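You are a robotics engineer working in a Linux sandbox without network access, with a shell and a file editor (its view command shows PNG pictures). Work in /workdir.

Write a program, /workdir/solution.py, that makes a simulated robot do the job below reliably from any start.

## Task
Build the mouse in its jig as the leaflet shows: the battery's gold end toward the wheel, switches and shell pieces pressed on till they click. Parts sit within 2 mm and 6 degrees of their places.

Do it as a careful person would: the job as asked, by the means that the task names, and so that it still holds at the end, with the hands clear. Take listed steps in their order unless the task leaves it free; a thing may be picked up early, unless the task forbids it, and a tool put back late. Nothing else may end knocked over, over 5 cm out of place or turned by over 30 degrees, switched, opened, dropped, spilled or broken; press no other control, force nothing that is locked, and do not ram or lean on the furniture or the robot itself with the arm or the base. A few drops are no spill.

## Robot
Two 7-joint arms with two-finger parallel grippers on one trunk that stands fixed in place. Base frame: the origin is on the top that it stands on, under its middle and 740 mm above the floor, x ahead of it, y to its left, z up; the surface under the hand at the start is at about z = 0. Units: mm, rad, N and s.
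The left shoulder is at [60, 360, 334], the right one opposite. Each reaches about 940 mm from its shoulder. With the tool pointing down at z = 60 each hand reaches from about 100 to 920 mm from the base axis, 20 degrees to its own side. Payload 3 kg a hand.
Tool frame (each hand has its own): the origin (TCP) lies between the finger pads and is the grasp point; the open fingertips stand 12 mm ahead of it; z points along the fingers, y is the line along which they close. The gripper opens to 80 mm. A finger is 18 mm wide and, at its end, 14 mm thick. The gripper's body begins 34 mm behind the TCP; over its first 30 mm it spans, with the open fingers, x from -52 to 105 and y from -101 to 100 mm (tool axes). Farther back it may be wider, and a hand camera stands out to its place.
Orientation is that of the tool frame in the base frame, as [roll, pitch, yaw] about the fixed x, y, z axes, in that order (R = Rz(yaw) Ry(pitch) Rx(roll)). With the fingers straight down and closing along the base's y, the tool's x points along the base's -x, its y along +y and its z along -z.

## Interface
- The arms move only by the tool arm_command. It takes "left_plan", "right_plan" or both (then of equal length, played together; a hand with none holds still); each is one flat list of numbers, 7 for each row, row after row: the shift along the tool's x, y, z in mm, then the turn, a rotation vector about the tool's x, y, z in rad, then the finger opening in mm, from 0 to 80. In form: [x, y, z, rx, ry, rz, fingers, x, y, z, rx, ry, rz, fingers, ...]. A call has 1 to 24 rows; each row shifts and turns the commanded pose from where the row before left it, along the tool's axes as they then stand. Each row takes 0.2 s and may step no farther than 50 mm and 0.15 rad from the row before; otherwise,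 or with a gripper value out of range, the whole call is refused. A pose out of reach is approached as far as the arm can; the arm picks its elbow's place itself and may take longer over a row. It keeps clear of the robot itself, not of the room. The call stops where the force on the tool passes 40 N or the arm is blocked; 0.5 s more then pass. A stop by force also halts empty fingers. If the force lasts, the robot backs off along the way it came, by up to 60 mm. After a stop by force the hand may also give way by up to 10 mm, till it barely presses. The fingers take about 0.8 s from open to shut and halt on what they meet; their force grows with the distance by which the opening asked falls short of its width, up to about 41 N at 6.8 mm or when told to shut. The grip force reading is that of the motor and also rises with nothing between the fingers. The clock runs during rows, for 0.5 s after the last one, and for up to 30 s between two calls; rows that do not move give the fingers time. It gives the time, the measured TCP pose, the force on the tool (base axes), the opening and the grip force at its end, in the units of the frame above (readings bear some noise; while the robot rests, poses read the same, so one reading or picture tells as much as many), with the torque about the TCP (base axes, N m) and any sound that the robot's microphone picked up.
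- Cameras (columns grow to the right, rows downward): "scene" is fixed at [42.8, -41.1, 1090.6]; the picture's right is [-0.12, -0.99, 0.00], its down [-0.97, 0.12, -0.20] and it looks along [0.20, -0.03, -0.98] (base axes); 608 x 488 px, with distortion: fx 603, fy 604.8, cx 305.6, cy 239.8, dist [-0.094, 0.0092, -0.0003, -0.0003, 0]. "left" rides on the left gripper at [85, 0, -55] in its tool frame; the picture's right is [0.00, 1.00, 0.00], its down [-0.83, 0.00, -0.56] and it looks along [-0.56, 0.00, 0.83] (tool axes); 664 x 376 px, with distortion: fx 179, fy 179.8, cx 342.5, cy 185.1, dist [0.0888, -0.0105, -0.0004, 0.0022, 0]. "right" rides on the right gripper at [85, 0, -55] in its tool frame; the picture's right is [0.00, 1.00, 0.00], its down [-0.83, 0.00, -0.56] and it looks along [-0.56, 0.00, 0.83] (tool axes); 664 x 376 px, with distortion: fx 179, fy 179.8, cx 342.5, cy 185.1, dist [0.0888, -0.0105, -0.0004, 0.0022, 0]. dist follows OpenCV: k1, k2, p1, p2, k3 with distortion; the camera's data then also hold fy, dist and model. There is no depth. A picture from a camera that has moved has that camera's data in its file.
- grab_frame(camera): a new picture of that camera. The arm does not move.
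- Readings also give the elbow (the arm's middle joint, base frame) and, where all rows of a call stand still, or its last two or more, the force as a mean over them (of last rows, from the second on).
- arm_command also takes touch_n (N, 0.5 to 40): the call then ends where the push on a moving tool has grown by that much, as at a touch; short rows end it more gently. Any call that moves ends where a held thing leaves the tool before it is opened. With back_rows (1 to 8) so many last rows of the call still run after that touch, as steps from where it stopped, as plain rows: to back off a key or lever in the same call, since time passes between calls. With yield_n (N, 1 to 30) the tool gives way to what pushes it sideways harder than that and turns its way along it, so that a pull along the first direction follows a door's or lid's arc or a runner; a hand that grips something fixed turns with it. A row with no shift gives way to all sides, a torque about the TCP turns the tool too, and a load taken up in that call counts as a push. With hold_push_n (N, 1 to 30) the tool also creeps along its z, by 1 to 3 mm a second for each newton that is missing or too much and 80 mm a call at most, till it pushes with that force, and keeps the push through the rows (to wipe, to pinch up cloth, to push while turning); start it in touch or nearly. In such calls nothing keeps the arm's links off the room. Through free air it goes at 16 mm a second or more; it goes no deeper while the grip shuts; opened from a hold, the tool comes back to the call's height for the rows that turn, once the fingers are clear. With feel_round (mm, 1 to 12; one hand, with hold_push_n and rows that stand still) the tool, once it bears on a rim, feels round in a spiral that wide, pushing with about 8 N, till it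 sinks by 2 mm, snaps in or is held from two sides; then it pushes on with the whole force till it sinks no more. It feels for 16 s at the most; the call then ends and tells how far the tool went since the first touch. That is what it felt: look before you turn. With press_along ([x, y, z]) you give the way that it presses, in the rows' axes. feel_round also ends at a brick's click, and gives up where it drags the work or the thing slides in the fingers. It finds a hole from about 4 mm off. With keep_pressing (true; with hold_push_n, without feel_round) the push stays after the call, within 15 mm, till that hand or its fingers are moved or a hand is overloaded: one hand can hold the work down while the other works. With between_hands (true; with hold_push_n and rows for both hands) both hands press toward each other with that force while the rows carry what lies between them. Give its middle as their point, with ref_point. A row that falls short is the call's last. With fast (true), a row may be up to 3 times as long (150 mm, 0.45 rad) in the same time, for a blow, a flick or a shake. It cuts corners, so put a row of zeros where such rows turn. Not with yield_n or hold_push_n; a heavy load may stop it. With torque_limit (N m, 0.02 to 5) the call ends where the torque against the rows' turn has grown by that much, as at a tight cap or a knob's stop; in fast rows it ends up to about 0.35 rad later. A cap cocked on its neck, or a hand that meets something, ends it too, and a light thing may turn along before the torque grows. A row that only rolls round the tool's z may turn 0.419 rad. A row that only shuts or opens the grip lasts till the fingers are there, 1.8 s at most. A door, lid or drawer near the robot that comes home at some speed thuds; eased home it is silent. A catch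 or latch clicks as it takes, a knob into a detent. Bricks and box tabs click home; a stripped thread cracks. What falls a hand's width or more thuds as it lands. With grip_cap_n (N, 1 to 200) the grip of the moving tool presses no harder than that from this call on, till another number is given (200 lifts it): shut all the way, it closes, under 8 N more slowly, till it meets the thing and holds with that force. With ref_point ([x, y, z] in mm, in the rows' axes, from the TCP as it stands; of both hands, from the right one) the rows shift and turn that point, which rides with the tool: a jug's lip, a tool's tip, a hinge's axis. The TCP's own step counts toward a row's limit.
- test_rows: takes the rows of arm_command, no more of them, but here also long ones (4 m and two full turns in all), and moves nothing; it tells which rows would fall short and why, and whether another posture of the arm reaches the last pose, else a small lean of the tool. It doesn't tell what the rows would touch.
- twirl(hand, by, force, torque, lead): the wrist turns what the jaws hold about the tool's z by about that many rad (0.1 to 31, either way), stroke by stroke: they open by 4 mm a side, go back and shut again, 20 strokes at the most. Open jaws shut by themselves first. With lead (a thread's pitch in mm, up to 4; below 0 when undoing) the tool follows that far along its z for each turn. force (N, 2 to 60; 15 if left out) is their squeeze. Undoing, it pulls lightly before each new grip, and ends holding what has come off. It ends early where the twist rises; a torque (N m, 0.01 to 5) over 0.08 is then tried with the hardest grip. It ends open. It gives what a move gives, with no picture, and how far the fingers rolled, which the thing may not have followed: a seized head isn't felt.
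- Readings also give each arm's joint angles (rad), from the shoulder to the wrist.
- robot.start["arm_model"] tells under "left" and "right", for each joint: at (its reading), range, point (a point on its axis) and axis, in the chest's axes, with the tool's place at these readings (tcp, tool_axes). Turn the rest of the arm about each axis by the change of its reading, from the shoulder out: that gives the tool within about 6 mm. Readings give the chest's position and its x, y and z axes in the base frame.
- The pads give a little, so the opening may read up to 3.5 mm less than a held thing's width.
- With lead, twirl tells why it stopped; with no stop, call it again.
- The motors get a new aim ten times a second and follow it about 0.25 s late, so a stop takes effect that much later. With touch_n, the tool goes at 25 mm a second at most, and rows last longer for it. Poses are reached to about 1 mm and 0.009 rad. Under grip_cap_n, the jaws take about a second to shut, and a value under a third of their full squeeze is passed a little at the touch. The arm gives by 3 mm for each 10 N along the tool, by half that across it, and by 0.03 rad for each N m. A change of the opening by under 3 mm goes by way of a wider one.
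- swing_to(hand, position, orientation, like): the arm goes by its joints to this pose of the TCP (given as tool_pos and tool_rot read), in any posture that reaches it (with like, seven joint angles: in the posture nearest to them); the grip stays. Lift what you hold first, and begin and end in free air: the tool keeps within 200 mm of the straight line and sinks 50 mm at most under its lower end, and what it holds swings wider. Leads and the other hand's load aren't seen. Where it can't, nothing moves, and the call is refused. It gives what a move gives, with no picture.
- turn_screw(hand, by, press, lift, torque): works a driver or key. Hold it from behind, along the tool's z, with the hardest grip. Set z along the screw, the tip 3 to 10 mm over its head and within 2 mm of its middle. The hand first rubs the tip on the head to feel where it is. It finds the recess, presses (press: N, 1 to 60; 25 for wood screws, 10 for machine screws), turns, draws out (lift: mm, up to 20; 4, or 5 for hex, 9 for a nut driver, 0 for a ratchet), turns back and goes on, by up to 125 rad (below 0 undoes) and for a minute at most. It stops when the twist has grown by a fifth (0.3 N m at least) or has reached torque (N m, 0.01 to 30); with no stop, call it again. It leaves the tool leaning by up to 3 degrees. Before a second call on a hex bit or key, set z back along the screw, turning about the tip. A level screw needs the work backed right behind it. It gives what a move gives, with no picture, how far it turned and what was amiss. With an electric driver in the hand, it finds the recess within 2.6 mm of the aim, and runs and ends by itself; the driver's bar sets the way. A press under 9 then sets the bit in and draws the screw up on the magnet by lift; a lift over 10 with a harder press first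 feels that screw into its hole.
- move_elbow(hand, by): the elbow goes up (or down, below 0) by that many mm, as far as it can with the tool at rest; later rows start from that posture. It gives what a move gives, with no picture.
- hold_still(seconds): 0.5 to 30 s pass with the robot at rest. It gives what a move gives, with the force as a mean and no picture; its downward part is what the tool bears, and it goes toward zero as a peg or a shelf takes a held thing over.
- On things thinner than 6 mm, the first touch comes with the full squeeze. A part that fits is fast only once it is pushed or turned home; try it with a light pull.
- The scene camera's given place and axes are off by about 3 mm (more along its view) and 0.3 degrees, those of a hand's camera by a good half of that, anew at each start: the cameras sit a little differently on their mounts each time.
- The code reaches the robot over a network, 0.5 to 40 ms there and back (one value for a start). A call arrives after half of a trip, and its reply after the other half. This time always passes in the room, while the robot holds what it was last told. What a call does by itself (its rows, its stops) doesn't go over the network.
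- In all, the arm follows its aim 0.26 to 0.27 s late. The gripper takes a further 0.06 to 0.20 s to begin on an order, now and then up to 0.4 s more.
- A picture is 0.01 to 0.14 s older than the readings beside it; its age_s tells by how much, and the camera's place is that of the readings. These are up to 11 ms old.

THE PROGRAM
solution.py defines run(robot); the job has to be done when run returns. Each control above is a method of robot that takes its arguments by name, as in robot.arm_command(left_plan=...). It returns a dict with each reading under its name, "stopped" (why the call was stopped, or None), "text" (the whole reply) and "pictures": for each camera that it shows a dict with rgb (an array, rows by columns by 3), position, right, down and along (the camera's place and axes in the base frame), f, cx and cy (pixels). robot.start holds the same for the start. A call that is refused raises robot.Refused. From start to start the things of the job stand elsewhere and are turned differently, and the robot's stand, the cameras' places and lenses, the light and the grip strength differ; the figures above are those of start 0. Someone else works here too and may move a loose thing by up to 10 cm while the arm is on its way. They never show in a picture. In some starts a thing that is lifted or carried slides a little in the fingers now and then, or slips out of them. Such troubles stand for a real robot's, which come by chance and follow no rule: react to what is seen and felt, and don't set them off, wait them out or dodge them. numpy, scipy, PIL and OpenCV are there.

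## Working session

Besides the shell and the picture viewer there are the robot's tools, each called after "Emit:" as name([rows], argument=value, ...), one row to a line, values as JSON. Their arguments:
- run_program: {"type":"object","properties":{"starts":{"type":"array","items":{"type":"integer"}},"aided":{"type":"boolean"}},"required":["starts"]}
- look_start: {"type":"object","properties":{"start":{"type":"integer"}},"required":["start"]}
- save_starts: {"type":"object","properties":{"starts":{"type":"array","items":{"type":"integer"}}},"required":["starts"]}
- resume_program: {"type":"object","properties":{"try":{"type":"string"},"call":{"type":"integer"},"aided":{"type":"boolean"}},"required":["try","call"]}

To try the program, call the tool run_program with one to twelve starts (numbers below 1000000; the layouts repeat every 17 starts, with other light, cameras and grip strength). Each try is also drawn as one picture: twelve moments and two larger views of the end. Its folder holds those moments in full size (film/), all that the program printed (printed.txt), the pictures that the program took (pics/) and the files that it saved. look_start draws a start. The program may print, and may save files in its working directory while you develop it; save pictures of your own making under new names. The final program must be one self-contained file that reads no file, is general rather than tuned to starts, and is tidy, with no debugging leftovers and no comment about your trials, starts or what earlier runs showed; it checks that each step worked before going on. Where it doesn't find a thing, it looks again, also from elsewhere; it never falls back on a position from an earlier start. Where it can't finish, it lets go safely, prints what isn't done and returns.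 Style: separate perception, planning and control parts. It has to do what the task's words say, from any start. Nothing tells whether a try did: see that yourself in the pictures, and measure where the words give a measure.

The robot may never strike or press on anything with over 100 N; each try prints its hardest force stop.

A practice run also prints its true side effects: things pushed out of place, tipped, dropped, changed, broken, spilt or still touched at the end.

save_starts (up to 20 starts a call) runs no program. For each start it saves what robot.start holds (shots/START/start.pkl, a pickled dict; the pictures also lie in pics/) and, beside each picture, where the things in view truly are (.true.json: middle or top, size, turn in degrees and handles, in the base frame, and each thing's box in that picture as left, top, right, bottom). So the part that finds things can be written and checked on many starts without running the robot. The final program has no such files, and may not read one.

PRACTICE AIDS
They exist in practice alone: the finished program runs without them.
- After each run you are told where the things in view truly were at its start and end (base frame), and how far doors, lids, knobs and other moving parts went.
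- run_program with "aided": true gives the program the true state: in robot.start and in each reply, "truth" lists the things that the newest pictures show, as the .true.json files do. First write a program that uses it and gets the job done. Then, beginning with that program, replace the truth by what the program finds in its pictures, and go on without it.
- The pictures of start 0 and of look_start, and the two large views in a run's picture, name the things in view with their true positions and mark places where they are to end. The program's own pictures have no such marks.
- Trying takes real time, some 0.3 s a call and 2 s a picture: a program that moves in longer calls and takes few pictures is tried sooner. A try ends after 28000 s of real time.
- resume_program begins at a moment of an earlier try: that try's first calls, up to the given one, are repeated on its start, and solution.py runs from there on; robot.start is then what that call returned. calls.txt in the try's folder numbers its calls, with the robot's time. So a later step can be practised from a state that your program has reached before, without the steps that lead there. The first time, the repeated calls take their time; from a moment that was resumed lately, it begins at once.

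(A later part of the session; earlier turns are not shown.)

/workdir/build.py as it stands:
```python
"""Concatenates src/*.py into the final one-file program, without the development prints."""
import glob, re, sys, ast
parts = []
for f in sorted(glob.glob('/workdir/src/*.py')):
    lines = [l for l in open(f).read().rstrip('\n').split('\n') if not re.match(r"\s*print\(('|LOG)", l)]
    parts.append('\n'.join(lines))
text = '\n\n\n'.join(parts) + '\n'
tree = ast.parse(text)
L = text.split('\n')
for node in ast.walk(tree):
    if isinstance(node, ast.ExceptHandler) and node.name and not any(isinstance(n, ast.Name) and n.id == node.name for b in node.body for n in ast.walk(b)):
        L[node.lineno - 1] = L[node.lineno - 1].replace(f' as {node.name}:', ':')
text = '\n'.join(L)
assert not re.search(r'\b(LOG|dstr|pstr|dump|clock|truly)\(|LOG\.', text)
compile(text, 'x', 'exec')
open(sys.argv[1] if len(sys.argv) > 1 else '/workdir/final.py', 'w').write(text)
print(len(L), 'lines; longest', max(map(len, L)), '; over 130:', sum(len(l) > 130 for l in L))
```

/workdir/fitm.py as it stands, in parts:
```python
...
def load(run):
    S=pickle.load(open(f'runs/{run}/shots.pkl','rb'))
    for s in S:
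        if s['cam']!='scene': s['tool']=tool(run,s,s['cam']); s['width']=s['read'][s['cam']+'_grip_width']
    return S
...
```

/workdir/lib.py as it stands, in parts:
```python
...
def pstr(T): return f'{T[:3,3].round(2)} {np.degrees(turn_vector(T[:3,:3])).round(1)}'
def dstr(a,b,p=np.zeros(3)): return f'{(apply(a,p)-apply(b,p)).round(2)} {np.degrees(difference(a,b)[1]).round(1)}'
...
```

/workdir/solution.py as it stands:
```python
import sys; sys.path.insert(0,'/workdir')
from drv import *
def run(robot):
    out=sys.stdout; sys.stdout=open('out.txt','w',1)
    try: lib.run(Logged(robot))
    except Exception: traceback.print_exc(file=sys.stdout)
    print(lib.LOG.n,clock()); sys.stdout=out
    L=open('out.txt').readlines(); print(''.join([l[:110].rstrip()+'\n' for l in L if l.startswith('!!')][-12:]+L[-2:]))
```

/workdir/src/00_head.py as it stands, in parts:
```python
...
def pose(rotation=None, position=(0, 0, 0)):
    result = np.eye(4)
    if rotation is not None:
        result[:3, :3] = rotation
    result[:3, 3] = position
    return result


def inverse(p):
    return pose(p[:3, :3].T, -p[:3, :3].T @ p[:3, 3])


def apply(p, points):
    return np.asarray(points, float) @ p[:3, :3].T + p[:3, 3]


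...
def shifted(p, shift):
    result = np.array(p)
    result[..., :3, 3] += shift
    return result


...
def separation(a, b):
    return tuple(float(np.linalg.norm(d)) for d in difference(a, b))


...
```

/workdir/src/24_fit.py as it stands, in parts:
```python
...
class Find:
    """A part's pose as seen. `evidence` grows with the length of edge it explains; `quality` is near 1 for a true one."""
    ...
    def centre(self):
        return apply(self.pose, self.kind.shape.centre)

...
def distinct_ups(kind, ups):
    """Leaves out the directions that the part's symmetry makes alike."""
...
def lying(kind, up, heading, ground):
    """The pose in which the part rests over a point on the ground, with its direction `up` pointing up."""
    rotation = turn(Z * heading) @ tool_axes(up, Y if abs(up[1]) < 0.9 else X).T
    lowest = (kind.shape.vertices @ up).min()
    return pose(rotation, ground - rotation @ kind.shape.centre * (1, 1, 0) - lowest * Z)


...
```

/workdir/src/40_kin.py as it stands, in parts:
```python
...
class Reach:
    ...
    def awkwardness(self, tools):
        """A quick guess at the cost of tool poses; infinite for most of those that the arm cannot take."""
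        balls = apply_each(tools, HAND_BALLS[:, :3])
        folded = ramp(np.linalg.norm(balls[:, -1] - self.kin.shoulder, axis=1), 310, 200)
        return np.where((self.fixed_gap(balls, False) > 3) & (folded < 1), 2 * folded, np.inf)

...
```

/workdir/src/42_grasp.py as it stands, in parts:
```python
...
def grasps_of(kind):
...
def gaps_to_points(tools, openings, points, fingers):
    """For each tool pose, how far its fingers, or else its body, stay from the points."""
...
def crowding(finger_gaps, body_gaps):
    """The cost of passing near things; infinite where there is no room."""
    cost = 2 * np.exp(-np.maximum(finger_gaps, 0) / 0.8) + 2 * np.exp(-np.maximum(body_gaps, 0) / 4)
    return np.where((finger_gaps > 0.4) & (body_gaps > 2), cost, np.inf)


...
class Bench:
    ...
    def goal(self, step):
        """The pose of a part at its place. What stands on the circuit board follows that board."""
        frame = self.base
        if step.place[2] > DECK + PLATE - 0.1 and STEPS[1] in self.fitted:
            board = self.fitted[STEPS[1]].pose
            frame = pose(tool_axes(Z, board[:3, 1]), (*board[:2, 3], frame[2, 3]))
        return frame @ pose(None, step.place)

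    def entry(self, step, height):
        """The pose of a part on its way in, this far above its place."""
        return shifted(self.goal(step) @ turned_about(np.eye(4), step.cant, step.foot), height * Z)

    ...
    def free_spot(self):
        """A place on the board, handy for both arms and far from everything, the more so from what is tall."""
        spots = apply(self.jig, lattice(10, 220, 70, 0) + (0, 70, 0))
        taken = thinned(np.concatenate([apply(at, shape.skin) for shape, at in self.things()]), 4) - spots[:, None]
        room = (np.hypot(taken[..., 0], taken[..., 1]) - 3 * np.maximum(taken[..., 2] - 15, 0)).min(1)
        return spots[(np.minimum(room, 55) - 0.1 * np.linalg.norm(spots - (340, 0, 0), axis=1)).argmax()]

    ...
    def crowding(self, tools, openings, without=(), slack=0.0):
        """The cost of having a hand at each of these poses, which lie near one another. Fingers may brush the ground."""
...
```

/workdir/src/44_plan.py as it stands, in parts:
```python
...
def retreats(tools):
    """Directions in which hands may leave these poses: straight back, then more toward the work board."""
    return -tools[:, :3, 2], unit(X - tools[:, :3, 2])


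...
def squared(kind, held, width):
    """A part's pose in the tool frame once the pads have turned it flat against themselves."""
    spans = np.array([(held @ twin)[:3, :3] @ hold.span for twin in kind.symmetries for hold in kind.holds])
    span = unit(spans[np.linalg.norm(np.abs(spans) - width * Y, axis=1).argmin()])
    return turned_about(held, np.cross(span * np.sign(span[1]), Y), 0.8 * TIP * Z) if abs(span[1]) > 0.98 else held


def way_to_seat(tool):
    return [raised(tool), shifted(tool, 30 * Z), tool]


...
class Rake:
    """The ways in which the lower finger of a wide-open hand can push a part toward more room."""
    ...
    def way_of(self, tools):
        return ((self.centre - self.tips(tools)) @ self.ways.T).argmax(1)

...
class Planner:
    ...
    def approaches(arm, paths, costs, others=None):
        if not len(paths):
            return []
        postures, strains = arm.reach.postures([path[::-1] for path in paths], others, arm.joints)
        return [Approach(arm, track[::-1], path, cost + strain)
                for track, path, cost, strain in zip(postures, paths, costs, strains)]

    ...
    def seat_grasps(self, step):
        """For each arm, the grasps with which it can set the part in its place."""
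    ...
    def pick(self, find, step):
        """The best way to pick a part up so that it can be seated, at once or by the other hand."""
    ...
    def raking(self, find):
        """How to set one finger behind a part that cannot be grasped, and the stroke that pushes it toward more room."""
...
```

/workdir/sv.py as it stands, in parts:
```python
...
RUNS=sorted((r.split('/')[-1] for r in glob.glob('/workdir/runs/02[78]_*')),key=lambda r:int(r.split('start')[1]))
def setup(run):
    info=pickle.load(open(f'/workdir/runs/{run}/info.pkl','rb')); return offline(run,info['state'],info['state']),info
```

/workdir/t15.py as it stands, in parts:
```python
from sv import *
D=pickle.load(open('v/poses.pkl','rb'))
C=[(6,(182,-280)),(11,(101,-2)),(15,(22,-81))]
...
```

```bash
cd /workdir && cat src/60_arm.py src/61_scout.py
```

```text
# =============================================================================
# CONTROL: moving the arms
# =============================================================================

GRIP = 25.0
PUSH = 12.0
EMPTY = 0.3


class Setback(Exception):
    """A step did not work; it may be tried again."""


class Defeat(Exception):
    """There is no use in trying again."""


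def needed(plan, complaint):
    if plan is None:
        raise Setback(complaint)
    return plan


class Ear:
    """Counts how often a part has snapped home, and how often one has popped off again."""

    def __init__(self):
        self.snaps = self.pops = 0

    def hear(self, sounds):
        self.snaps += sounds.count("snap")
        self.pops += sounds.count("pop")


class Arm:
    """One arm with its gripper and camera."""

    def __init__(self, robot, side, readings, room, ear):
        self.robot, self.side, self.readings, self.ear = robot, side, readings, ear
        self.kin = Kinematics(readings["arm_model"][side], np.array(readings["chest position"]))
        self.reach = Reach(self.kin, room)
        self.other = None
        self.aim = self.pose
        self.opening = min(80.0, self.width)
        self.camera = HandCamera()
        self.held = self.lost_at = None
        self.bumps = 0

    def read(self, name):
        return np.array(self.readings[f"{self.side}_{name}"], float)

    @property
    def pose(self):
        return pose(Rotation.from_euler("xyz", self.read("tool_rot")).as_matrix(), self.read("tool_pos"))

    @property
    def joints(self):
        return self.read("joint angles")

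    @property
    def width(self):
        return float(self.read("grip_width"))

    @property
    def force(self):
        return self.read("contact_force")

    @property
    def balls(self):
        return self.kin.balls(self.joints)[0]

    def call(self, control, **arguments):
        reply = getattr(self.robot, control)(**arguments)
        self.readings.update(reply)
        self.ear.hear(str(reply.get("heard")))
        stopped = reply["stopped"] or ""
        self.bumps += any(word in stopped for word in ("passed its limit", "blocked"))
        if self.bumps > 4:
            self.bumps = 0
            raise Defeat(f"the {self.side} arm keeps meeting things")
        for arm in (self, self.other):
            if arm.held and (arm.width < EMPTY or arm is self and "left the tool" in stopped):
                arm.held, arm.lost_at, self.aim = None, arm.pose[:3, 3], self.pose
                raise Setback("it slipped out of the fingers")
        return reply

    def rows(self, targets, step):
        rows, at = [], self.aim
        for target in targets:
            shift = target[:3, 3] - at[:3, 3]
            twist = turn_vector(at[:3, :3].T @ target[:3, :3])
            count = int(max(np.linalg.norm(shift) / step, np.linalg.norm(twist) / 0.14)) + 1
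            for i in range(count):
                axes = at[:3, :3] @ turn(twist * i / count)
                rows.append([*(axes.T @ shift / count), *(twist / count), self.opening])
            at = target
        return rows

    def move(self, *targets, step=45.0, rest=0, **options):
        """Goes straight through the targets and returns why it stopped early, or None."""
        rows = self.rows(targets, step) + [[0] * 6 + [self.opening]] * rest
        self.aim = targets[-1].copy() if targets else self.aim
        for first in range(0, len(rows), 24):
            plan = [float(v) for row in rows[first:first + 24] for v in row]
            reply = self.call("arm_command", **{f"{self.side}_plan": plan}, **options)
            stopped = reply["stopped"] or ("out of reach" if "out of reach" in reply["text"] else None)
            if stopped or "hold_push_n" in options or "yield_n" in options:
                self.aim = self.pose
            if stopped:
                return stopped
        return None

    def travel(self, *targets, **options):
        stopped = self.move(*targets, **options)
        if stopped:
            self.reach.refused.append(self.joints)
            raise Setback(f"the {self.side} arm stopped on its way: {stopped}")

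    def set_fingers(self, opening, force=None):
        self.opening = float(np.clip(opening, 0, 80))
        self.move(rest=2, **({"grip_cap_n": force} if force else {}))

    def release(self):
        """Stops pushing, opens a little, and opens further if the fingers have come to straddle something."""
        self.held = None
        if self.pose[2, 3] > self.aim[2, 3] + 0.4:
            self.move(shifted(self.aim, Z * (self.pose[2, 3] - self.aim[2, 3])))
        self.set_fingers(self.width + RELEASE + 1)
        if self.width > self.opening + 1:
            self.set_fingers(self.width + RELEASE)

    def swing_straight(self, joints, target):
        """Goes by the joints to a posture; where that is refused, the tool traces the same way."""
        try:
            reply = self.call("swing_to", hand=self.side, position=target[:3, 3].tolist(), like=joints.tolist(),
                              orientation=Rotation.from_matrix(target[:3, :3]).as_euler("xyz").tolist())
        except self.robot.Refused:
            between = np.linspace(self.joints, joints, 3 + int(np.abs(joints - self.joints).max() / 0.12))[1:-1]
            self.reach.refused.append(joints)
            self.travel(*self.kin.forward(between)[0], target, rest=1)
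            self.reach.refused.pop()
            return
        self.aim = self.pose if reply["stopped"] else target.copy()
        if reply["stopped"]:
            self.reach.refused.append(joints)
            raise Setback(f"the {self.side} arm stopped in a swing: {reply['stopped']}")

    def swing(self, joints, target):
        """Goes by the joints to a posture, round whatever is in the way."""
        way = self.reach.way(self.joints, joints, self.other.balls)
        if way is None:
            self.reach.refused.append(joints)
            raise Setback(f"the {self.side} arm finds no free way")
        for via in way[:-1]:
            self.swing_straight(via, self.kin.forward(via)[0][0])
        self.swing_straight(joints, target)

    def park(self):
        """Waits beside the work board, out of the other arm's way."""
        target = pose(DOWN, self.kin.shoulder * (1, 1, 0) + (320, np.sign(self.kin.shoulder[1]) * 110, 470))
        if separation(self.pose, target)[0] > 20:
            self.swing(self.reach.postures([[target]])[0][0, 0], target)

    def follow(self, approach, stages=None):
        self.swing(approach.postures[0], approach.path[0])
        if approach.path[1:stages]:
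            self.travel(*approach.path[1:stages], rest=1)

    def glide(self, target):
        """Goes a short way by the joints, which ends more exactly than a straight move."""
        self.swing_straight(self.kin.solve(target, [self.joints], 8, relax=False)[0][0], target)

    def shot(self):
        data = self.robot.grab_frame(camera=self.side)["pictures"][self.side]
        hands = {arm.side: (arm.width, arm.pose) for arm in (self, self.other)}
        return {**data, "side": self.side, "tool": self.pose, "hands": hands}

    def picture(self):
        return self.camera.picture(self.shot())
# =============================================================================
# CONTROL: looking for things
# =============================================================================

CLOSE = 105.0
FAR = 180.0
# The hand's heading and lean, and where the jig then lies in the tool frame.
CALIBRATION_VIEWS = ((0.3, -0.3, ((55, 100, 79), (95, 0, 79), (55, -100, 79))),
                     (-1.3, 0, ((0, 0, 79), (50, 0, 137), (20, 60, 97))),
                     (-2.8, -0.3, ((55, 100, 79), (95, 0, 79), (55, -100, 79), (20, 0, 79))))


def from_above(directions):
    return 4 * (1 - directions[:, 2])


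class Scout:
    """Carries the hands' cameras about and keeps the bench up to date."""

    def __init__(self, robot, arms, bench, planner):
        self.robot, self.arms, self.bench, self.planner = robot, arms, bench, planner
        self.last_seen = None
        self.mouse_pictures = []

    def clear_view(self):
        for arm in self.arms:
            high = raised(pose(DOWN, arm.pose[:3, 3]), 340)
            arm.move(high, shifted(high, X * min(450 - high[0, 3], 0)))
        for arm in sorted(self.arms, key=lambda arm: -arm.pose[1, 3] * np.sign(arm.kin.shoulder[1])):
            arm.park()

    def overviews(self):
        """Pictures of the whole table: from the scene camera, then from each hand held high."""
        data = self.robot.grab_frame(camera="scene")["pictures"]["scene"]
        yield Picture(data, stated_pose(data))
        for arm in self.arms:
            arm.travel(pose(turn(Y * 0.4) @ DOWN, arm.aim[:3, 3] * (0.95, 0.25, 0.75)))
            picture = arm.picture()
            arm.park()
            yield picture

    def find_board(self):
        """Finds the jig, and by its pins the true places of the hands' cameras."""
        self.clear_view()
        self.bench.set_jig(needed(next((jig for jig in map(find_jig, self.overviews()) if jig is not None), None),
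                                  "the jig was not found"))
        self.bench.set_jig(needed(find_jig(self.look(self.bench.jig[:3, 3], from_above, 200)), "the jig was not found"))
        for arm in self.arms:
            arm.other.park()
            if self.calibrate(arm) < 15:
                raise Setback("the jig's pins were not found")

    def calibrate(self, arm):
        shots, side = [], np.sign(arm.kin.shoulder[1])
        for heading, lean, places in CALIBRATION_VIEWS:
            rotation = turn(Z * side * heading) @ turn(Y * lean) @ DOWN
            tools = np.array([raised(pose(rotation, self.bench.jig[:3, 3] - rotation @ place), 85) for place in places])
            for tool in tools[self.planner.hand_clearance(tools) > 10]:
                approach = cheapest(self.planner.approaches(arm, [[tool]], [0], arm.other.balls))
                if approach:
                    arm.follow(approach)
                    shots.append(arm.shot())
        jig, sightings = arm.camera.calibrate(shots, self.bench.jig)
        self.bench.set_jig(jig)
        print('  calibrated', arm.side, sightings, pstr(jig), pstr(arm.camera.error))
        return sightings

    def look(self, target, merit, distance):
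        for _ in range(4):
            approach = self.planner.viewpoint(target, distance, merit)
            try:
                if approach:
                    approach.arm.other.park()
                    approach.arm.follow(approach)
                    return approach.arm.picture()
            except Setback as e:
                print('  !!', e, approach.postures)
                approach.arm.move(shifted(approach.arm.aim, 30 * Z))
        raise Setback("no camera can be brought there")

    def look_aside(self, target, pictures, marks=None, without=()):
        """A close picture at a clear angle to the others, from where the marks are not hidden."""
        marks = np.r_[target[:2], self.bench.level(target) + 2][None] if marks is None else marks

        def cost(directions):
            angles = np.arccos(np.clip(directions @ unit([p.pose[:3, 3] - target for p in pictures]).T, -1, 1))
            return 3 * np.square(angles - 1).sum(1) + 1.5 * self.bench.hiding(marks, directions, without)

        return self.look(target, cost, CLOSE)

    def look_twice(self, find, target):
        above = self.look(target, from_above, CLOSE)
        return [above, self.look_aside(target, [above], find.marks, [find])]

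    def examine(self, place, sought=None):
        """Looks closely at a place and notes the parts that lie there."""
        pictures = [self.look(place, from_above, CLOSE)]
        ground, kinds = GroundMap(pictures[0], self.bench), dict.fromkeys(step.kind for step in self.bench.unfitted())
        for spot in itertools.islice(iter(lambda: ground.spot_at(place), None), 3):
            find = None
            for count, any_way in ((2, False), (3, False), (3, True))[:3 if spot.weight > 35 else 1]:
                if len(pictures) < count:
                    pictures.append(self.look_aside(place, pictures))
                find = max(ground.identify(spot, pictures, kinds, sought, any_way), find if any_way else None, key=merit)
                if find and find.quality > 0.72:
                    break
            print('  examined', LOG.n, place.round(), round(spot.weight), len(pictures), any_way, find and (find.kind.name, find.centre.round(1), round(float(find.quality), 2)))
            if find is None:
                break
            find.sure = np.linalg.norm(find.centre - place) < 20
            self.bench.loose.append(find)
        return ground

    def search(self, sought, half_width, reach=np.inf):
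        """Looks over the table, from where a part was last seen outward, for one kind or else for all that is missing."""
        def wanted():
            return [sought] * (not self.known(sought)) if sought else self.bench.missing()

        hunt = Hunt(self.bench, self.last_seen * (1, 1, 0), half_width, reach)
        while wanted() and len(hunt.examined) < 30:
            (promise, place), target = hunt.best_lead(wanted()), hunt.next_target()
            if target is None and (place is None or np.isfinite(reach) and promise < 0.8):
                return
            try:
                if promise > 1.2 or target is None:
                    hunt.examined.append(place)
                    hunt.add(self.examine(place, sought), place)
                else:
                    hunt.give_up(target)
                    hunt.add(GroundMap(self.look(target, from_above, FAR), self.bench), target)
            except Setback as reason:
                print('  !! search', reason)
                continue

    def survey(self):
        """Finds all the parts. The wheel comes in a stand, where it is looked at when its turn comes."""
        self.bench.loose = [Find(WHEEL, self.bench.jig @ WHEEL_STAND)]
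        self.last_seen = self.bench.jig[:3, 3]
        self.search(None, 390)

    def review(self, find):
        """Measures a loose part anew, and forgets it if it is no longer there."""
        fresh = find_near(find.kind, self.look_twice(find, find.centre), find.pose, self.bench.scenery([find]),
                          reach=(5, 5, 0), sway=(0, 0, 0.3), leeway=RESTING)
        print('  review', LOG.n, dstr(fresh.pose, find.pose, find.kind.shape.centre), round(fresh.quality, 2))
        self.forget(find)
        fresh.sure, fresh.steady = True, mismatch(find.kind, fresh.pose, find.pose) < 1.5
        fresh.misses = find.misses * fresh.steady
        if fresh.misses > 1:
            self.bench.phantoms.append(fresh)
        elif fresh.quality > (0.4 if fresh.steady else np.clip(0.8 * find.quality, 0.4, 0.6)):
            self.bench.loose.append(fresh)

    def forget(self, find):
        self.bench.loose.remove(find)
        self.last_seen = find.centre

    def known(self, kind):
        return [find for find in self.bench.loose if find.kind is kind]

    def locate(self, kind):
        """A loose part of this kind, seen from close by."""
        searches = [lambda: self.search(kind, 560, 120), lambda: self.search(kind, 390), lambda: self.search_mouse(kind),
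                    self.doubt_all, lambda: self.search(kind, 560)]
        while not self.known(kind) or not self.known(kind)[-1].sure:
            if self.known(kind):
                self.review(self.known(kind)[-1])
            elif searches:
                searches.pop(0)()
            else:
                raise Defeat("it was not found")
        return self.known(kind)[-1]

    def doubt_all(self):
        """Forgets what may have been taken for something else."""
        self.bench.loose = [find for find in self.bench.loose if find.kind not in (LENS, WEIGHT, NOSE)]
        self.bench.phantoms = []

    def search_mouse(self, kind):
        """Looks for a part that has fallen onto the mouse: three pictures suggest where, two others must bear it out."""
        middle, things, finds = apply(self.bench.base, DECK * Z), self.bench.things(), []
        pictures = [self.look(middle, from_above, CLOSE)]
        places = [place for place in apply(self.bench.base, lattice(20, 30, 60, 0)) if has_colours(pictures[0], place + DECK * Z, kind)]
        for place, height in itertools.product(sorted(places, key=lambda place: np.linalg.norm(place - self.last_seen)), (4, 15)):
            while len(pictures) < 5:
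                pictures.append(self.look_aside(middle, pictures, middle[None] + 20 * Z))
            guess = find_lying(kind, pictures[:3], place + height * Z, 14, things, True)
            find = judge(kind, views_of(pictures[3:], guess.centre, 1.3 * kind.shape.radius, things=things), guess.pose)
            print('  in mouse', LOG.n, apply(inverse(self.bench.base), find.centre).round(), round(float(guess.quality), 2), round(float(find.quality), 2))
            if min(guess.quality, find.quality) > 0.58 and self.bench.is_possible(find):
                finds.append(replace(find, sure=True))
                if find.quality > 0.75:
                    break
        self.bench.loose += sorted(finds, key=merit)[-1:]

    def checks(self, step):
        """Finds the mouse, which has some play in the jig, and the newest part in it: from two sides, then from four."""
        part = Find(step.kind, self.bench.goal(step))
        target = (part.centre + self.bench.base[:3, 3]) / 2
        pictures = self.mouse_pictures = self.look_twice(part, target)
        for count in (2, 4):
            while len(pictures) < count:
                pictures.append(self.look_aside(target, pictures, part.marks))
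            others = [(HOLDERS, self.bench.jig), (step.kind.shape, part.pose)]
            mouse = find_near(self.bench.mouse(), pictures, self.bench.base, others, reach=(3, 3, 0), sway=(0, 0, 0.031),
                              leeway=(1, 1, 0.01, 1e-4, 1e-4, 0.03), fine=True)
            self.bench.move_base(mouse.pose)
            find = find_near(step.kind, pictures, self.bench.goal(step), self.bench.things())
            print('  base', LOG.n, pstr(inverse(self.bench.jig) @ mouse.pose), round(mouse.quality, 2), 'placed', dstr(inverse(mouse.pose) @ find.pose, inverse(mouse.pose) @ self.bench.goal(step), step.kind.shape.centre), round(find.quality, 2), truly(find))
            yield find

    def displaced(self):
        """The steps whose parts lie loosely in the mouse and, by the last check's pictures, are no longer in place."""
        steps = []
        for step, part in self.bench.fitted.items():
            if step.kind in (WHEEL, BATTERY, WEIGHT):
                things = self.bench.things([part])
                directions = unit([picture.pose[:3, 3] - part.centre for picture in self.mouse_pictures])
                if self.bench.hiding(part.marks, directions, [part]).min() < 0.5:
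                    find = find_near(step.kind, self.mouse_pictures, part.pose, things, reach=(1, 1, 0), sway=(0, 0, 0), leeway=RESTING)
                    print('   still', step.kind.name, round(find.quality, 2), dstr(find.pose, part.pose))
                    steps += [step] * bool(find.quality < 0.4 or np.linalg.norm(find.centre - part.centre) > 1.5)
        return steps
```

```bash
cd /workdir && cat sv.py lib.py ed.py; diff <(sed -n '/^class Rake/,/^class Planner/p' runs/036_start78/solution.py) <(sed -n '/^class Rake/,/^class Planner/p' src/44_plan.py); python build.py /tmp/new.py; diff runs/036_start78/solution.py /tmp/new.py | head -230
```

```text
from drv import *
import glob,lib
RUNS=sorted((r.split('/')[-1] for r in glob.glob('/workdir/runs/02[78]_*')),key=lambda r:int(r.split('start')[1]))
def setup(run):
    info=pickle.load(open(f'/workdir/runs/{run}/info.pkl','rb')); return offline(run,info['state'],info['state']),info
"""dev: loads all src parts into one namespace"""
import os
for _v in('OMP_NUM_THREADS','OPENBLAS_NUM_THREADS'): os.environ[_v]='1'
import glob as _g, pickle, time, sys
for _f in sorted(_g.glob('/workdir/src/*.py')):
    exec(compile(open(_f).read(),_f,'exec'),globals())
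np.set_printoptions(precision=2,suppress=True,linewidth=170)
from mont import mont
MR=turn(-Z*np.pi/2)
LOG=None
class Logged:
    """wraps the robot, logs all calls"""
    def __init__(s,robot):
        global LOG; LOG=s
        s._r=robot; s.start=robot.start; s.Refused=robot.Refused; s.n=0; s.truth={}; s.f=open('log.pkl','wb'); s.t0=time.time(); s.fits=0
        pickle.dump({k:v for k,v in s.start.items() if k!='pictures'},open('start.pkl','wb'))
    setbacks=0
    def setback(s):
        s.setbacks+=1
        if s.setbacks>13: raise KeyError("dev setbacks")
        return ''
    def __getattr__(s,name):
        def f(**kw):
            t=time.time()
            if s.n>1400 or t-s.t0>7000: raise KeyError("dev limit")
            try: r=getattr(s._r,name)(**kw)
            except s.Refused as e:
                print('  REFUSED',s.n,name,*[np.array(kw[k]) for k in('hand','position') if k in kw]); raise
            s.n+=1
            pickle.dump((name,kw,{k:v for k,v in r.items() if k!='pictures'},time.time()-t),s.f); s.f.flush()
            s.last=r
            return r
        return f
def read_log(run):
    f=open(f'/workdir/runs/{run}/log.pkl','rb'); o=[]
    try:
        while 1: o.append(pickle.load(f))
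    except EOFError: return o
def overlay(v,shape,T,px=360,g=.7,edges=True):
    k=px/v.size; im=cv2.resize((255*(np.clip(v.rgb,0,255)/255)**g).astype(np.uint8)[...,::-1],(px,px),interpolation=cv2.INTER_CUBIC).copy()
    if edges:
        o=v.outline(shape,T,max(.5,5/k/v.scale))
        for p in (o.pixels+.5)*k-.5: cv2.circle(im,tuple(np.int32(p*16)),8,(0,255,255),-1,cv2.LINE_AA,4)
    return im
def make_arms(robot):
    rd=dict(robot.start)
    room=Room([np.array(rd['arm_model'][h]['point'][0])+rd['chest position'] for h in('left','right')])
    L,R=[Arm(robot,h,rd,room,Ear()) for h in('left','right')]; L.other=R; R.other=L
    return L,R,room
TRUE={'sensor lens':LENS,'mouse circuit board':CIRCUIT,'red microswitch':SWITCH,'scroll wheel':WHEEL,'mouse battery':BATTERY,'steel weight':WEIGHT,'orange speed key':KEY,'nose strip':NOSE,'left mouse button':LEFT_BUTTON,'right mouse button':RIGHT_BUTTON,'teal palm cover':COVER}
def pstr(T): return f'{T[:3,3].round(2)} {np.degrees(turn_vector(T[:3,:3])).round(1)}'
def dstr(a,b,p=np.zeros(3)): return f'{(apply(a,p)-apply(b,p)).round(2)} {np.degrees(difference(a,b)[1]).round(1)}'
def pack(p):
    q=Picture.__new__(Picture); q.__dict__.update(p.__dict__); q.rgb=cv2.imencode('.png',p.rgb.astype(np.uint8))[1]; q.open=None; return q
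def unpack(q):
    q.rgb=cv2.imdecode(q.rgb,1).astype(np.float32); q.open=np.ones(q.rgb.shape[:2],np.float32); return q
_best_fit=best_fit; _views_of=views_of; LASTV=None; TAG=['']
def views_of(*a,**k):
    global LASTV; LASTV=(a,k); return _views_of(*a,**k)
def best_fit(kind,views,*a,**k):
    f=_best_fit(kind,views,*a,**k); f.views=None
    if kind is BASE: return f
    global TILES
    TILES=[overlay(v,kind.shape,f.pose,300) for v in views]
    cv2.putText(TILES[0],f'{LOG.n if LOG else 0} {TAG[0]} {kind.name} e{f.evidence:.0f} q{f.quality:.2f}',(2,14),0,.45,(255,255,255))
    if LOG:
        LOG.fits+=1; os.makedirs('fit',exist_ok=True); mont(TILES,len(TILES),f'fit/{LOG.n:04d}_{LOG.fits:03d}.jpg')
    return f
_picture=HandCamera.picture
def _pic(self,data):
    p=_picture(self,data); p.call=data.get('call')
    if LOG and p.call:
        os.makedirs('cam',exist_ok=True); pickle.dump((p.pose,data['side'],data['widths'],{k:v[1] for k,v in data['hands'].items()},{k:v for k,v in data.items() if k not in('rgb','hands')}),open(f'cam/{p.call}.pkl','wb'))
    return p
HandCamera.picture=_pic
_shot=Arm.shot
def _sh(self):
    d=_shot(self); d.update(call=LOG.n,side=self.side,widths={a.side:a.width for a in(self,self.other)}); return d
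Arm.shot=_sh
@functools.cache
def pic_files(run):
    calls=[int(l.split()[0]) for l in open(f'/workdir/runs/{run}/calls.txt') if 'grab_frame' in l]
    files=sorted((f for f in _g.glob(f'/workdir/runs/{run}/pics/*.png') if '/000_' not in f),key=lambda f:int(f.split('/')[-1].split('_')[0]))
    return dict(zip(calls[::-1],files[::-1]))
def load_pic(run,call):
    T,side,w,h,d=pickle.load(open(f'/workdir/runs/{run}/cam/{call}.pkl','rb'))
    d['rgb']=cv2.imread(pic_files(run)[call])[...,::-1]; d['hands']={k:(w[k],h[k]) for k in h}
    p=Picture(d,T); p.call=call; p.data=d; return p

def dump(b):
    K=lambda f:f and (KINDS.index(f.kind),f.pose,f.evidence,f.quality,f.sure)
    pickle.dump(dict(jig=b.bench.jig,base=b.bench.base,loose=[K(f) for f in b.bench.loose],fitted={STEPS.index(s):K(f) for s,f in b.bench.fitted.items()},arms=[(a.camera.error,a.camera.bias,a.aim,a.opening,K(a.held)) for a in b.arms]),open(f'state_{LOG.n}.pkl','wb')); return ''
def clock(): return f'[{time.time()-LOG.t0:.0f}s cpu {time.process_time():.0f}s]'

def truly(f):
    T=[t for t in LOG.last.get('truth') or [] if TRUE.get(t['name']) is f.kind]
    if not T: return ''
    t=min(T,key=lambda t:np.linalg.norm(t['centre']-f.centre)); return f"true {(t['centre']-f.centre).round(1)} yaw {t['yaw']} tilt {t.get('tilt')}"
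def sub(p,*pairs):
    import glob
    p=p if p.endswith('.py') else glob.glob(f'/workdir/src/{p}*')[0]
    s=open(p).read()
    for a,b in zip(pairs[::2],pairs[1::2]):
        if isinstance(a,tuple):
            i=s.index(a[0]); j=s.index(a[1],i) if a[1] else len(s); s=s[:i]+b+s[j:]
        else:
            assert a in s,(p,a); s=s.replace(a,b)
    open(p,'w').write(s)
2785 lines; longest 160 ; over 130: 22
339,340c339,340
<               [Hold((0, 0, 6.6), 13 * Y), Hold((0, 0, 6.6), 6 * X), Hold((0, 0, 2), 13 * Y, 0.2), Hold((0, 4, 4.4), 6 * X, 0.3)],
<               spins(Z, 2))
---
>               [Hold((0, 0, 6.6), 13 * Y), Hold((0, 0, 6.6), 6 * X), Hold((0, 0, 2), 13 * Y, 0.2), Hold((0, 4, 4.4), 6 * X, 0.3),
>                Hold((0, 0, 8.1), 13 * Y, 1.2), Hold((0, 0, 0.2), 13 * Y, 0.5), Hold((0, 4, 0.2), 6 * X, 0.5)], spins(Z, 2))
357,358c357,359
< STEMMED = KEY, NOSE, LEFT_BUTTON, RIGHT_BUTTON, COVER
< KINDS = LENS, CIRCUIT, SWITCH, WHEEL, BATTERY, WEIGHT, KEY, NOSE, LEFT_BUTTON, RIGHT_BUTTON, COVER
---
> SHELLS = LEFT_BUTTON, RIGHT_BUTTON, COVER
> STEMMED = KEY, NOSE, *SHELLS
> KINDS = LENS, CIRCUIT, SWITCH, WHEEL, BATTERY, WEIGHT, *STEMMED
1450,1451c1451,1453
<         inset = np.where(z > -6, np.minimum(9 - np.abs(x), TIP - z), -9)
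<         (low, high), inner, outer = (span(y, inset > margin) for margin in (0, 2, -1.5))
---
>         swept = np.minimum(9 - np.abs(x), TIP - z)
>         inset = np.where(z > -6, swept, -9)
>         (low, high), inner, outer = span(y, inset > 0), span(y, inset > 2), span(y, swept > -1.5)
1512a1515,1524
> def beside(grasp, width, others):
>     """Grasps for the second hand, with the cost of coming near the first, which holds the part already."""
>     costs = others.costs.copy()
>     for taken in np.unique(others.widths):
>         alike = others.widths == taken
>         fingers, rest = gaps_between_hands(inverse(grasp) @ others.poses[alike], width + RELEASE, taken + 1.5 * RELEASE)
>         costs[alike] += crowding(fingers - 0.4, rest) + 3 * ramp(rest, 12, 4) + ramp(fingers, 2.5, 1)
>     return replace(others, costs=costs)
> 
> 
1584,1587c1596,1600
<         """A place on the board, handy for both arms and far from everything."""
<         spots = apply(self.jig, lattice(10, 190, 70, 0) + (0, 70, 0))
<         taken = cKDTree(np.concatenate([apply(at, shape.vertices) for shape, at in self.things()]))
<         return spots[(np.minimum(taken.query(spots)[0], 60) - 0.1 * np.linalg.norm(spots - (340, 0, 0), axis=1)).argmax()]
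---
>         """A place on the board, handy for both arms and far from everything, the more so from what is tall."""
>         spots = apply(self.jig, lattice(10, 220, 70, 0) + (0, 70, 0))
>         taken = thinned(np.concatenate([apply(at, shape.skin) for shape, at in self.things()]), 4) - spots[:, None]
>         room = (np.hypot(taken[..., 0], taken[..., 1]) - 3 * np.maximum(taken[..., 2] - 15, 0)).min(1)
>         return spots[(np.minimum(room, 55) - 0.1 * np.linalg.norm(spots - (340, 0, 0), axis=1)).argmax()]
1835a1849
>         skin = apply(find.pose, find.kind.shape.skin)
1839,1841c1853,1855
<             for distance in (5, 11, 20):
<                 near = shifted(tools[chosen], distance * ways[chosen])
<                 chosen = chosen[np.isfinite(self.bench.crowding(near, openings[number[chosen]], [find]))]
---
>             for distance in (5, 11, 20, 32):
>                 hands = shifted(tools[chosen], distance * ways[chosen]), openings[number[chosen]]
>                 chosen = chosen[np.isfinite(self.bench.crowding(*hands, [find])) & (gaps_to_points(*hands, skin, True) > 0)]
1938,1942c1952,1959
<         widths, costs = np.tile(seats.widths, len(twins)), np.tile(seats.costs, len(twins))
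<         for taken in np.unique(widths):
<             fingers, rest = gaps_between_hands(inverse(grasp) @ poses[widths == taken], width + RELEASE, taken + 1.5 * RELEASE)
<             costs[widths == taken] += crowding(fingers - 0.4, rest) + 3 * ramp(rest, 12, 4) + ramp(fingers, 2.5, 1)
<         return Grasps(poses, widths, costs)
---
>         return beside(grasp, width, Grasps(poses, np.tile(seats.widths, len(twins)), np.tile(seats.costs, len(twins))))
> 
>     def relays(self, giver, grasp, width, step):
>         """The grasps with which the other hand can take a held part over and hand it back ready to be seated."""
>         relays = beside(grasp, width, grasps_of(step.kind))
>         relays = relays[least(relays.costs, 80)]
>         relays.costs += [self.takings(giver.other, *hold, step).costs.min(initial=np.inf) for hold in zip(relays.poses, relays.widths)]
>         return relays
1962c1979
<         """How to lay a held part on a free spot of the board: as it now hangs, or as suits the step best."""
---
>         """How to lay a held part on a free spot: as it hangs, or as suits the step, or else tipped so that it topples."""
1965a1983,1984
>         if step:
>             ups = list(unit(ups[1] + 0.7 * unit(np.cross(ups[1], self.random.normal(size=(3, 3)))))) + ups[1:]
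2006c2025,2028
<         takings = self.takings(giver, inverse(giver.held.pose), giver.width, step)
---
>         hold = giver, inverse(giver.held.pose), giver.width, step
>         takings = self.takings(*hold)
>         if step.kind in SHELLS and np.isinf(takings.costs).all():
>             takings = self.relays(*hold)
2574c2596
<     def make_room(self, find):
---
>     def make_room(self, find, step):
2582c2604,2606
<                 return self.scout.examine(*self.lay_down(self.pick(other, approach)))
---
>                 arm = self.pick(other, approach)
>                 had_room = other is find and np.linalg.norm((find.centre - self.bench.free_spot())[:2]) < 25
>                 return self.scout.examine(*self.lay_down(arm, step if had_room else None))
2595c2619
<             self.make_room(find)
---
>             self.make_room(find, step)
```

```bash
cd /workdir && cat > t21.py <<'EOF'
from sv import *
D=pickle.load(open('v/poses.pkl','rb'))
c=(6,(182,-280))
run=[r for r in RUNS if int(r[-2:])%17==c[0]][0]
b,info=setup(run); b.bench.loose=[Find(KINDS[k],p) for k,p in D[run]]
f=min(b.bench.loose,key=lambda f:np.linalg.norm(f.centre[:2]-c[1]))
b.bench.loose=[g for g in b.bench.loose if KINDS.index(g.kind)>=KINDS.index(f.kind)]
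print(pstr(f.pose), f.centre, f.pose[2,:3])
P=b.planner; _p=P.picks
def picks(arm,find,grasps,openings,costs):
    ok=np.isfinite(costs+arm.reach.awkwardness(grasps.poses)); skin=apply(find.pose,find.kind.shape.skin)
    o=[arm.side,len(costs),ok.sum()]
    for w in retreats(grasps.poses[ok]):
      for d in (0,5,11,20,32):
        h=shifted(grasps.poses[ok],d*w),openings[ok]
        if ok.any(): o+=[(int(np.isfinite(b.bench.crowding(*h,[find])).sum()),int((gaps_to_points(*h,skin,True)>0).sum()))]
    r=_p(arm,find,grasps,openings,costs); print(o,bool(r)); return r
P.picks=picks
for i in range(4): print(bool(P.raking(f)))
EOF
python t21.py; grep -n "nose\|!!" runs/035_start91/out.txt | head -20
```

```text
[ 184.12 -278.97   56.7 ] [  -1.9 -139.8  106.5] [ 181.62 -279.65    3.24] [ 0.05 -0.96 -0.26]
['left', 725, np.int64(0)] False
['right', 725, np.int64(0)] False
False
['left', 718, np.int64(0)] False
['right', 718, np.int64(0)] False
False
['left', 721, np.int64(0)] False
['right', 721, np.int64(0)] False
False
['left', 688, np.int64(0)] False
['right', 688, np.int64(0)] False
False
16:  examined 137 [ 178. -277.    5.] 63 2 False ('nose strip', array([ 181.8, -279.7,    3.6]), 1.12)
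104:362 nose strip  [493s cpu 100s]
110:  examined 393 [ 182. -235.    4.] 22 2 False ('nose strip', array([ 179.7, -239.7,    3.2]), 1.19)
114:  examined 414 [441. -75.  15.] 146 2 False ('nose strip', array([440.9, -75.3,  15.7]), 0.91)
168:!! 709 no grasp was found with which it can be seated 
```

```bash
cd /workdir && cat >> t21.py <<'EOF'
rake=Rake(f,b.bench); print(rake.ways[:,:2],rake.prices)
print([(g.kind.name,g.centre.round()) for g in b.bench.loose])
def picks(arm,find,grasps,openings,costs):
    print(np.isfinite(costs).sum(), np.isfinite(arm.reach.awkwardness(grasps.poses)).sum(), np.unique(rake.way_of(grasps.poses),return_counts=True)); 
    strokes=STROKE*rake.ways[rake.way_of(grasps.poses)]
    for sh in (0,.1,.3,.6,.8,1): print(sh,np.isfinite(b.bench.crowding(shifted(grasps.poses,sh*strokes),openings,[find])).sum())
    return []
P.picks=picks; P.raking(f)
EOF
sed -i 's/^for i in range(4)/for i in range(0)/' t21.py; python t21.py; sed -n 100,175p runs/035_start91/out.txt | cut -c1-170
```

```text
[ 184.12 -278.97   56.7 ] [  -1.9 -139.8  106.5] [ 181.62 -279.65    3.24] [ 0.05 -0.96 -0.26]
[[ 0.09  1.  ]
 [ 0.    1.  ]
 [-0.09  1.  ]
 [-0.17  0.98]
 [-0.26  0.97]
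 [-0.34  0.94]
 [-0.42  0.91]
 [-0.5   0.87]
 [-0.57  0.82]
 [-0.64  0.77]
 [-0.71  0.71]
 [-0.77  0.64]
 [-0.82  0.57]
 [-0.87  0.5 ]] [1.08 1.04 1.   0.97 0.95 0.97 1.   1.05 1.12 1.27 1.51 1.89 2.5  3.71]
[('left button', array([ 380., -184.,   20.])), ('right button', array([ 209., -258.,   20.])), ('nose strip', array([ 182., -280.,    3.])), ('palm cover', array([233., 259.,  27.]))]
0 2 (array([0]), array([725]))
0 725
0.1 683
0.3 599
0.6 215
0.8 133
1 0
0 710 (array([0]), array([725]))
0 725
0.1 683
0.3 599
0.6 215
0.8 133
1 0
  base 362 [ 0.47  0.55 -0.03] [ 0.  -0.   0.6] 1.63 placed [-0.57 -0.15  0.21] [0.1 3.  0.2] 1.07 true [ 0.5 -0.2  0.2] yaw -90.0 tilt 0
   still battery 1.02 [ 0.02 -0.04  0.27] [-0. -0.  0.]
   still weight 1.42 [ 0.15  0.02 -0.19] [-0.   0.1 -0. ]
   still weight 1.38 [-0.07  0.06  0.  ] [-0.1  0.   0. ]
362 nose strip  [493s cpu 100s]
  again 0.85 0.33 cost 1.1
  grasp left [ 0.28 -0.12 -0.06] [ 0.2 -0.1  0.2] width 58.1 of 59.5 [-0.3  0.  -0.5] 0
  laid 373 [410.   5.  19.] [-0.16  0.45 -1.53] [0. 0. 0.] [-0.94 -0.13 -0.31]
  examined 380 [410.   5.  19.] 759 2 False ('right button', array([410.1,   6. ,  20.2]), 1.06)
  REFUSED 390 swing_to left [ 266.69 -291.17  155.95]
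  examined 393 [ 182. -235.    4.] 22 2 False ('nose strip', array([ 179.7, -239.7,    3.2]), 1.19)
  again 1.05 0.07 cost 3.2
  grasp left [ 0.19  0.27 -0.07] [ 0.1  0.1 -0.1] width 23.2 of 25.0 [-0.6  0.   0.7] 1.2
  laid 406 [441. -75.  15.] [ 0.71 -0.14 -1.36] [-0.1  0.2 -0.1] [ 0.01 -0.96 -0.28]
  examined 414 [441. -75.  15.] 146 2 False ('nose strip', array([440.9, -75.3,  15.7]), 0.91)
  again 0.76 0.28 cost 5.2
  grasp right [0.12 0.02 0.39] [ 0.1 -0.2 -0.2] width 8.5 of 9.4 [ 0.7 -0.1 -0.3] 1.2
  held 3 [-0.14  0.34 -0.03] [0.7 0.8 0.8] 28 0.94 8.5
  held 2 [-0.16 -0.01  0.14] [ 0.3 -1.1 -0.2] 29 1.0 8.5
  grasp left [-0.49  0.21 -0.58] [-0.1  0.1 -0. ] width 8.4 of 9.4 [-0.7  0.7 -0.1] 0
  held 3 [ 0.4  -0.18 -0.18] [-0.4 -1.3 -0.3] 26 0.95 8.4
  hover 467 left [ 0.32 55.46 30.63] [-126.7 -126.    -1. ]
  held 1 [0.09 0.08 0.1 ] [-0.1  0.3  0.1] 7 0.29 8.4
   poke [0.16 0.68 0.28] 4 0 8.4
  base 477 [ 0.55  0.61 -0.05] [ 0.  -0.   0.6] 1.5 placed [0.34 0.39 0.03] [ 3.5 -0.2  1.4] 0.91 true [-0.4  0.5  0.1] yaw -88.0 tilt 0
   still wheel 1.15 [-0.25  0.48  0.12] [ 0.1  0.  -0.8]
   still battery 0.99 [-0.04  0.17 -0.28] [ 0.  -0.1 -0. ]
   still weight 1.24 [ 0.19 -0.18 -0.23] [-0.   0.3 -0. ]
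   still weight 0.99 [ 0.23  0.16 -0.04] [-0.4  0.2  0. ]
477 left button  [648s cpu 134s]
  again 0.95 0.18 cost 3.7
  grasp left [0.43 0.21 0.22] [-0.1 -0.   0.1] width 9.1 of 10.0 [0.1 0.1 0.7] 0
  REFUSED 493 swing_to left [461.43 -90.61 172.14]
  held 3 [-1.99  1.58 -3.1 ] [ 4.8  1.9 -1.4] -13 -0.14 9.1
  laid 503 [440. -75.  22.] [-0.1  -0.02  0.83] [-0.   0.1 -0. ] [ 0.93 -0.14 -0.33]
  examined 510 [440. -75.  22.] 1303 2 False ('left button', array([441.7, -73.1,  20.2]), 1.04)
  again 0.81 0.21 cost 3.7
  grasp left [ 0.36 -0.23  0.49] [-0. -0. -0.] width 9.0 of 10.0 [-0.6  0.5  1.1] 0
  held 3 [ 0.53 -1.52  0.73] [ 3.  -2.3 -0.2] 2 0.02 8.9
  laid 536 [440. -76.  18.] [ 0.15 -0.3  -2.9 ] [-0.   0.1 -0. ] [ 0.95 -0.18 -0.26]
  examined 543 [440. -76.  18.] 1182 2 False ('left button', array([438.6, -74.8,  20. ]), 0.81)
  again 0.82 0.17 cost 3.6
  grasp left [-0.09 -0.11  0.19] [ 0.  -0.2  0. ] width 9.3 of 10.0 [-0.6  0.3  0.5] 0
  held 3 [-1.19  0.33 -3.32] [ 6.7 -2.5 -2.6] -6 -0.06 9.1
  laid 569 [440. -75.  20.] [-0.23  0.12 -0.81] [0.  0.1 0.2] [ 0.96 -0.11 -0.26]
  examined 576 [440. -75.  20.] 1321 2 False ('left button', array([439.5, -74.1,  20.4]), 1.01)
  again 0.68 0.32 cost 3.7
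  grasp left [0.46 0.54 0.17] [-0.  -0.1 -0.1] width 9.0 of 10.0 [ 0.3 -0.5 -0.2] 0
  REFUSED 593 swing_to left [436.53  38.81 121.74]
  held 3 [-1.15  0.53 -2.44] [ 8.1  0.6 -2.6] 4 0.04 9.0
  laid 603 [440. -75.  21.] [-0.05  0.38 -0.71] [-0.2 -0.1 -0. ] [ 0.95 -0.09 -0.31]
  examined 610 [440. -75.  21.] 1295 2 False ('left button', array([440.7, -73.7,  20.4]), 1.0)
  again 0.81 0.37 cost 3.7
  grasp left [ 0.78 -0.18 -0.4 ] [-0.  -0.3 -0.1] width 9.1 of 10.0 [-0.1  0.1 -0.1] 0
  held 3 [-1.17  0.56 -1.47] [ 6.7 -1.8 -2.3] 7 0.07 9.1
  laid 636 [440. -76.  20.] [ 0.5  -0.32 -0.97] [-0.   0.1  0.3] [ 0.96 -0.11 -0.26]
  examined 643 [440. -76.  20.] 1306 2 False ('left button', array([440.5, -74.1,  20.4]), 0.99)
  again 0.79 0.51 cost 3.7
  grasp left [ 0.59  0.61 -0.26] [-0.  -0.3 -0.1] width 8.9 of 10.0 [-1.1  0.4  0. ] 0
  REFUSED 658 swing_to left [ 406.48 -146.7   148.67]
  held 3 [-0.3   0.25 -0.68] [ 5.3 -1.3 -0.4] -2 -0.02 8.8
  laid 669 [440. -75.  19.] [ 0.   -0.14 -1.46] [-0.1  0.3  0.2] [ 0.95 -0.14 -0.27]
  examined 676 [440. -75.  19.] 1165 2 False ('left button', array([439.4, -74. ,  19.9]), 0.82)
  again 0.76 0.15 cost 3.6
  grasp left [0.25 0.13 0.38] [ 0.  -0.2 -0.1] width 8.9 of 10.0 [-0.5  0.  -0.4] 0
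  held 3 [-0.61  0.02 -1.97] [ 6.6 -1.9 -1.8] 9 0.09 8.8
  laid 702 [440. -75.  21.] [ 0.16  0.16 -0.47] [ 0.  -0.1  0.2] [ 0.96 -0.11 -0.27]
  examined 709 [440. -75.  21.] 1301 2 False ('left button', array([440.3, -73.6,  20.1]), 1.02)
!! 709 no grasp was found with which it can be seated 
710 left button  [1008s cpu 166s]
  again 0.78 0.15 cost 3.7
  grasp left [0.26 0.41 0.09] [ 0.  -0.  -0.1] width 8.8 of 10.0 [ 1.  -0.4  0.4] 0
  REFUSED 727 swing_to left [ 404.76 -136.55  161.43]
  held 3 [-0.   -1.34  0.48] [ 4.1 -3.1 -1. ] -16 -0.16 8.8
  laid 738 [440. -75.  18.] [-0.02  0.22 -2.98] [-0.   0.1  0.1] [ 0.96 -0.16 -0.24]
  examined 745 [440. -75.  18.] 1158 2 False ('left button', array([438.3, -74.8,  20. ]), 0.81)
```

```bash
cd /workdir && sed -i '/^rake=Rake/,$d; s/^for i in range(0)/b.bench.loose=[g for g in b.bench.loose if g.kind is not RIGHT_BUTTON]\nfor i in range(3)/' t21.py && python t21.py; cat > t22.py <<'EOF'
from sv import *
run=[r for r in RUNS if int(r[-2:])%17==1][0]
b,info=setup(run); i=8; s=STEPS[i]; K=s.kind
for t in STEPS[:i]: b.bench.fitted[t]=Find(t.kind,b.bench.goal(t))
for up in distinct_ups(K,K.rests+K.shape.rests)[:7]:
  if abs(up[1]-.9)>.1: continue
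  for h in (1.3,2.9,5):
    f=Find(K,lying(K,up,h,b.bench.free_spot())); b.bench.loose=[f]; a=b.planner.pick(f,s); b.bench.loose=[]
    arm=a.arm; raw=inverse(a.path[-1])@f.pose; sq=squared(K,raw,a.width)
    g=grasps_of(K); j=np.argmin([sum(separation(p,inverse(raw))*np.array([1,10])) for p in g.poses])
    print(up,a.cost,a.width,dstr(sq,raw),dstr(inverse(g.poses[j]),sq), b.planner.seat_grasps(s)[arm].costs[j])
    for held in (inverse(g.poses[j]),raw,sq):
        tools=(b.bench.entry(s,s.drop)@inverse(held))[None]
        print('   ',[b.bench.crowding(tools,a.width-1+w,slack=1.2) for w in (0,5)],tools[0,:3,2],[o.cost for o in b.planner.approaches(arm,[way_to_seat(tools[0])],[0])])
EOF
python t22.py
```

```text
[ 184.12 -278.97   56.7 ] [  -1.9 -139.8  106.5] [ 181.62 -279.65    3.24] [ 0.05 -0.96 -0.26]
['left', 785, np.int64(70), (70, 70), (70, 70), (70, 70), (70, 70), (70, 70), (70, 70), (70, 70), (2, 70), (67, 70), (70, 70)] True
['right', 785, np.int64(304), (304, 304), (304, 304), (304, 304), (304, 304), (304, 304), (304, 304), (304, 304), (7, 304), (297, 304), (304, 304)] True
True
['left', 695, np.int64(74), (74, 74), (74, 74), (74, 74), (74, 74), (74, 74), (74, 74), (74, 74), (1, 74), (66, 74), (74, 74)] True
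['right', 695, np.int64(229), (229, 229), (229, 229), (229, 229), (229, 229), (229, 229), (229, 229), (229, 229), (12, 229), (213, 229), (229, 229)] True
True
['left', 763, np.int64(51), (51, 51), (51, 51), (51, 51), (51, 51), (51, 51), (51, 51), (51, 51), (4, 51), (51, 51), (51, 51)] True
['right', 763, np.int64(271), (271, 271), (271, 271), (271, 271), (271, 271), (271, 271), (271, 271), (271, 271), (19, 271), (267, 271), (271, 271)] True
True
[-0.    0.91  0.42] 2.1748082162720825 9.0 [0. 0. 0.] [-0.  0. -0.] [-0. -0.  0.] [0. 0. 0.] 1.2568652984652644
    [array([0.01]), array([0.01])] [-0.71 -0.   -0.71] [np.float64(0.11113566082929044)]
    [array([0.01]), array([0.01])] [-0.71 -0.   -0.71] [np.float64(0.11113566082929041)]
    [array([0.01]), array([0.01])] [-0.71 -0.   -0.71] [np.float64(0.11113566082929041)]
[-0.    0.91  0.42] 2.3434959947805414 9.0 [0. 0. 0.] [-0.  0. -0.] [-0. -0.  0.] [ 0. -0.  0.] 0.7865709137478664
    [array([0.]), array([0.])] [-0.5  -0.   -0.87] [np.float64(0.06026791572892416)]
    [array([0.]), array([0.])] [-0.5  -0.   -0.87] [np.float64(0.06026791572892414)]
    [array([0.]), array([0.])] [-0.5  -0.   -0.87] [np.float64(0.06026791572892408)]
[-0.    0.91  0.42] 2.1251991212316983 9.0 [0. 0. 0.] [-0.  0. -0.] [ 0. -0. -0.] [-0. -0.  0.] 1.265999981042663
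    [array([0.01]), array([0.01])] [-0.71 -0.   -0.71] [np.float64(0.12027034340668899)]
    [array([0.01]), array([0.01])] [-0.71 -0.   -0.71] [np.float64(0.1202703434066891)]
    [array([0.01]), array([0.01])] [-0.71 -0.   -0.71] [np.float64(0.12027034340668902)]
[0. 1. 0.] 4.144080836886943 9.0 [0. 0. 0.] [-0.  0. -0.] [ 0. -0.  0.] [-0.  0.  0.] 2.5070296509056105
    [array([0.16]), array([0.05])] [-0.87 -0.   -0.5 ] [np.float64(0.15448152375619562)]
    [array([0.16]), array([0.05])] [-0.87 -0.   -0.5 ] [np.float64(0.15448152375619628)]
    [array([0.16]), array([0.05])] [-0.87 -0.   -0.5 ] [np.float64(0.1544815237561958)]
[0. 1. 0.] 3.3066386888854247 5.800000000000001 [0. 0. 0.] [0. 0. 0.] [0. 0. 0.] [ 0. -0. -0.] inf
    [array([inf]), array([inf])] [-1. -0. -0.] [np.float64(inf)]
    [array([inf]), array([inf])] [-1. -0.  0.] [np.float64(inf)]
    [array([inf]), array([inf])] [-1. -0.  0.] [np.float64(inf)]
[0. 1. 0.] 4.1147592025877575 9.0 [0. 0. 0.] [-0.  0. -0.] [ 0. -0.  0.] [-0. -0.  0.] 2.5209406289927045
    [array([0.16]), array([0.05])] [-0.87 -0.   -0.5 ] [np.float64(0.16839250184328958)]
    [array([0.16]), array([0.05])] [-0.87 -0.   -0.5 ] [np.float64(0.16839250184329002)]
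    [array([0.16]), array([0.05])] [-0.87 -0.   -0.5 ] [np.float64(0.16839250184329035)]
```

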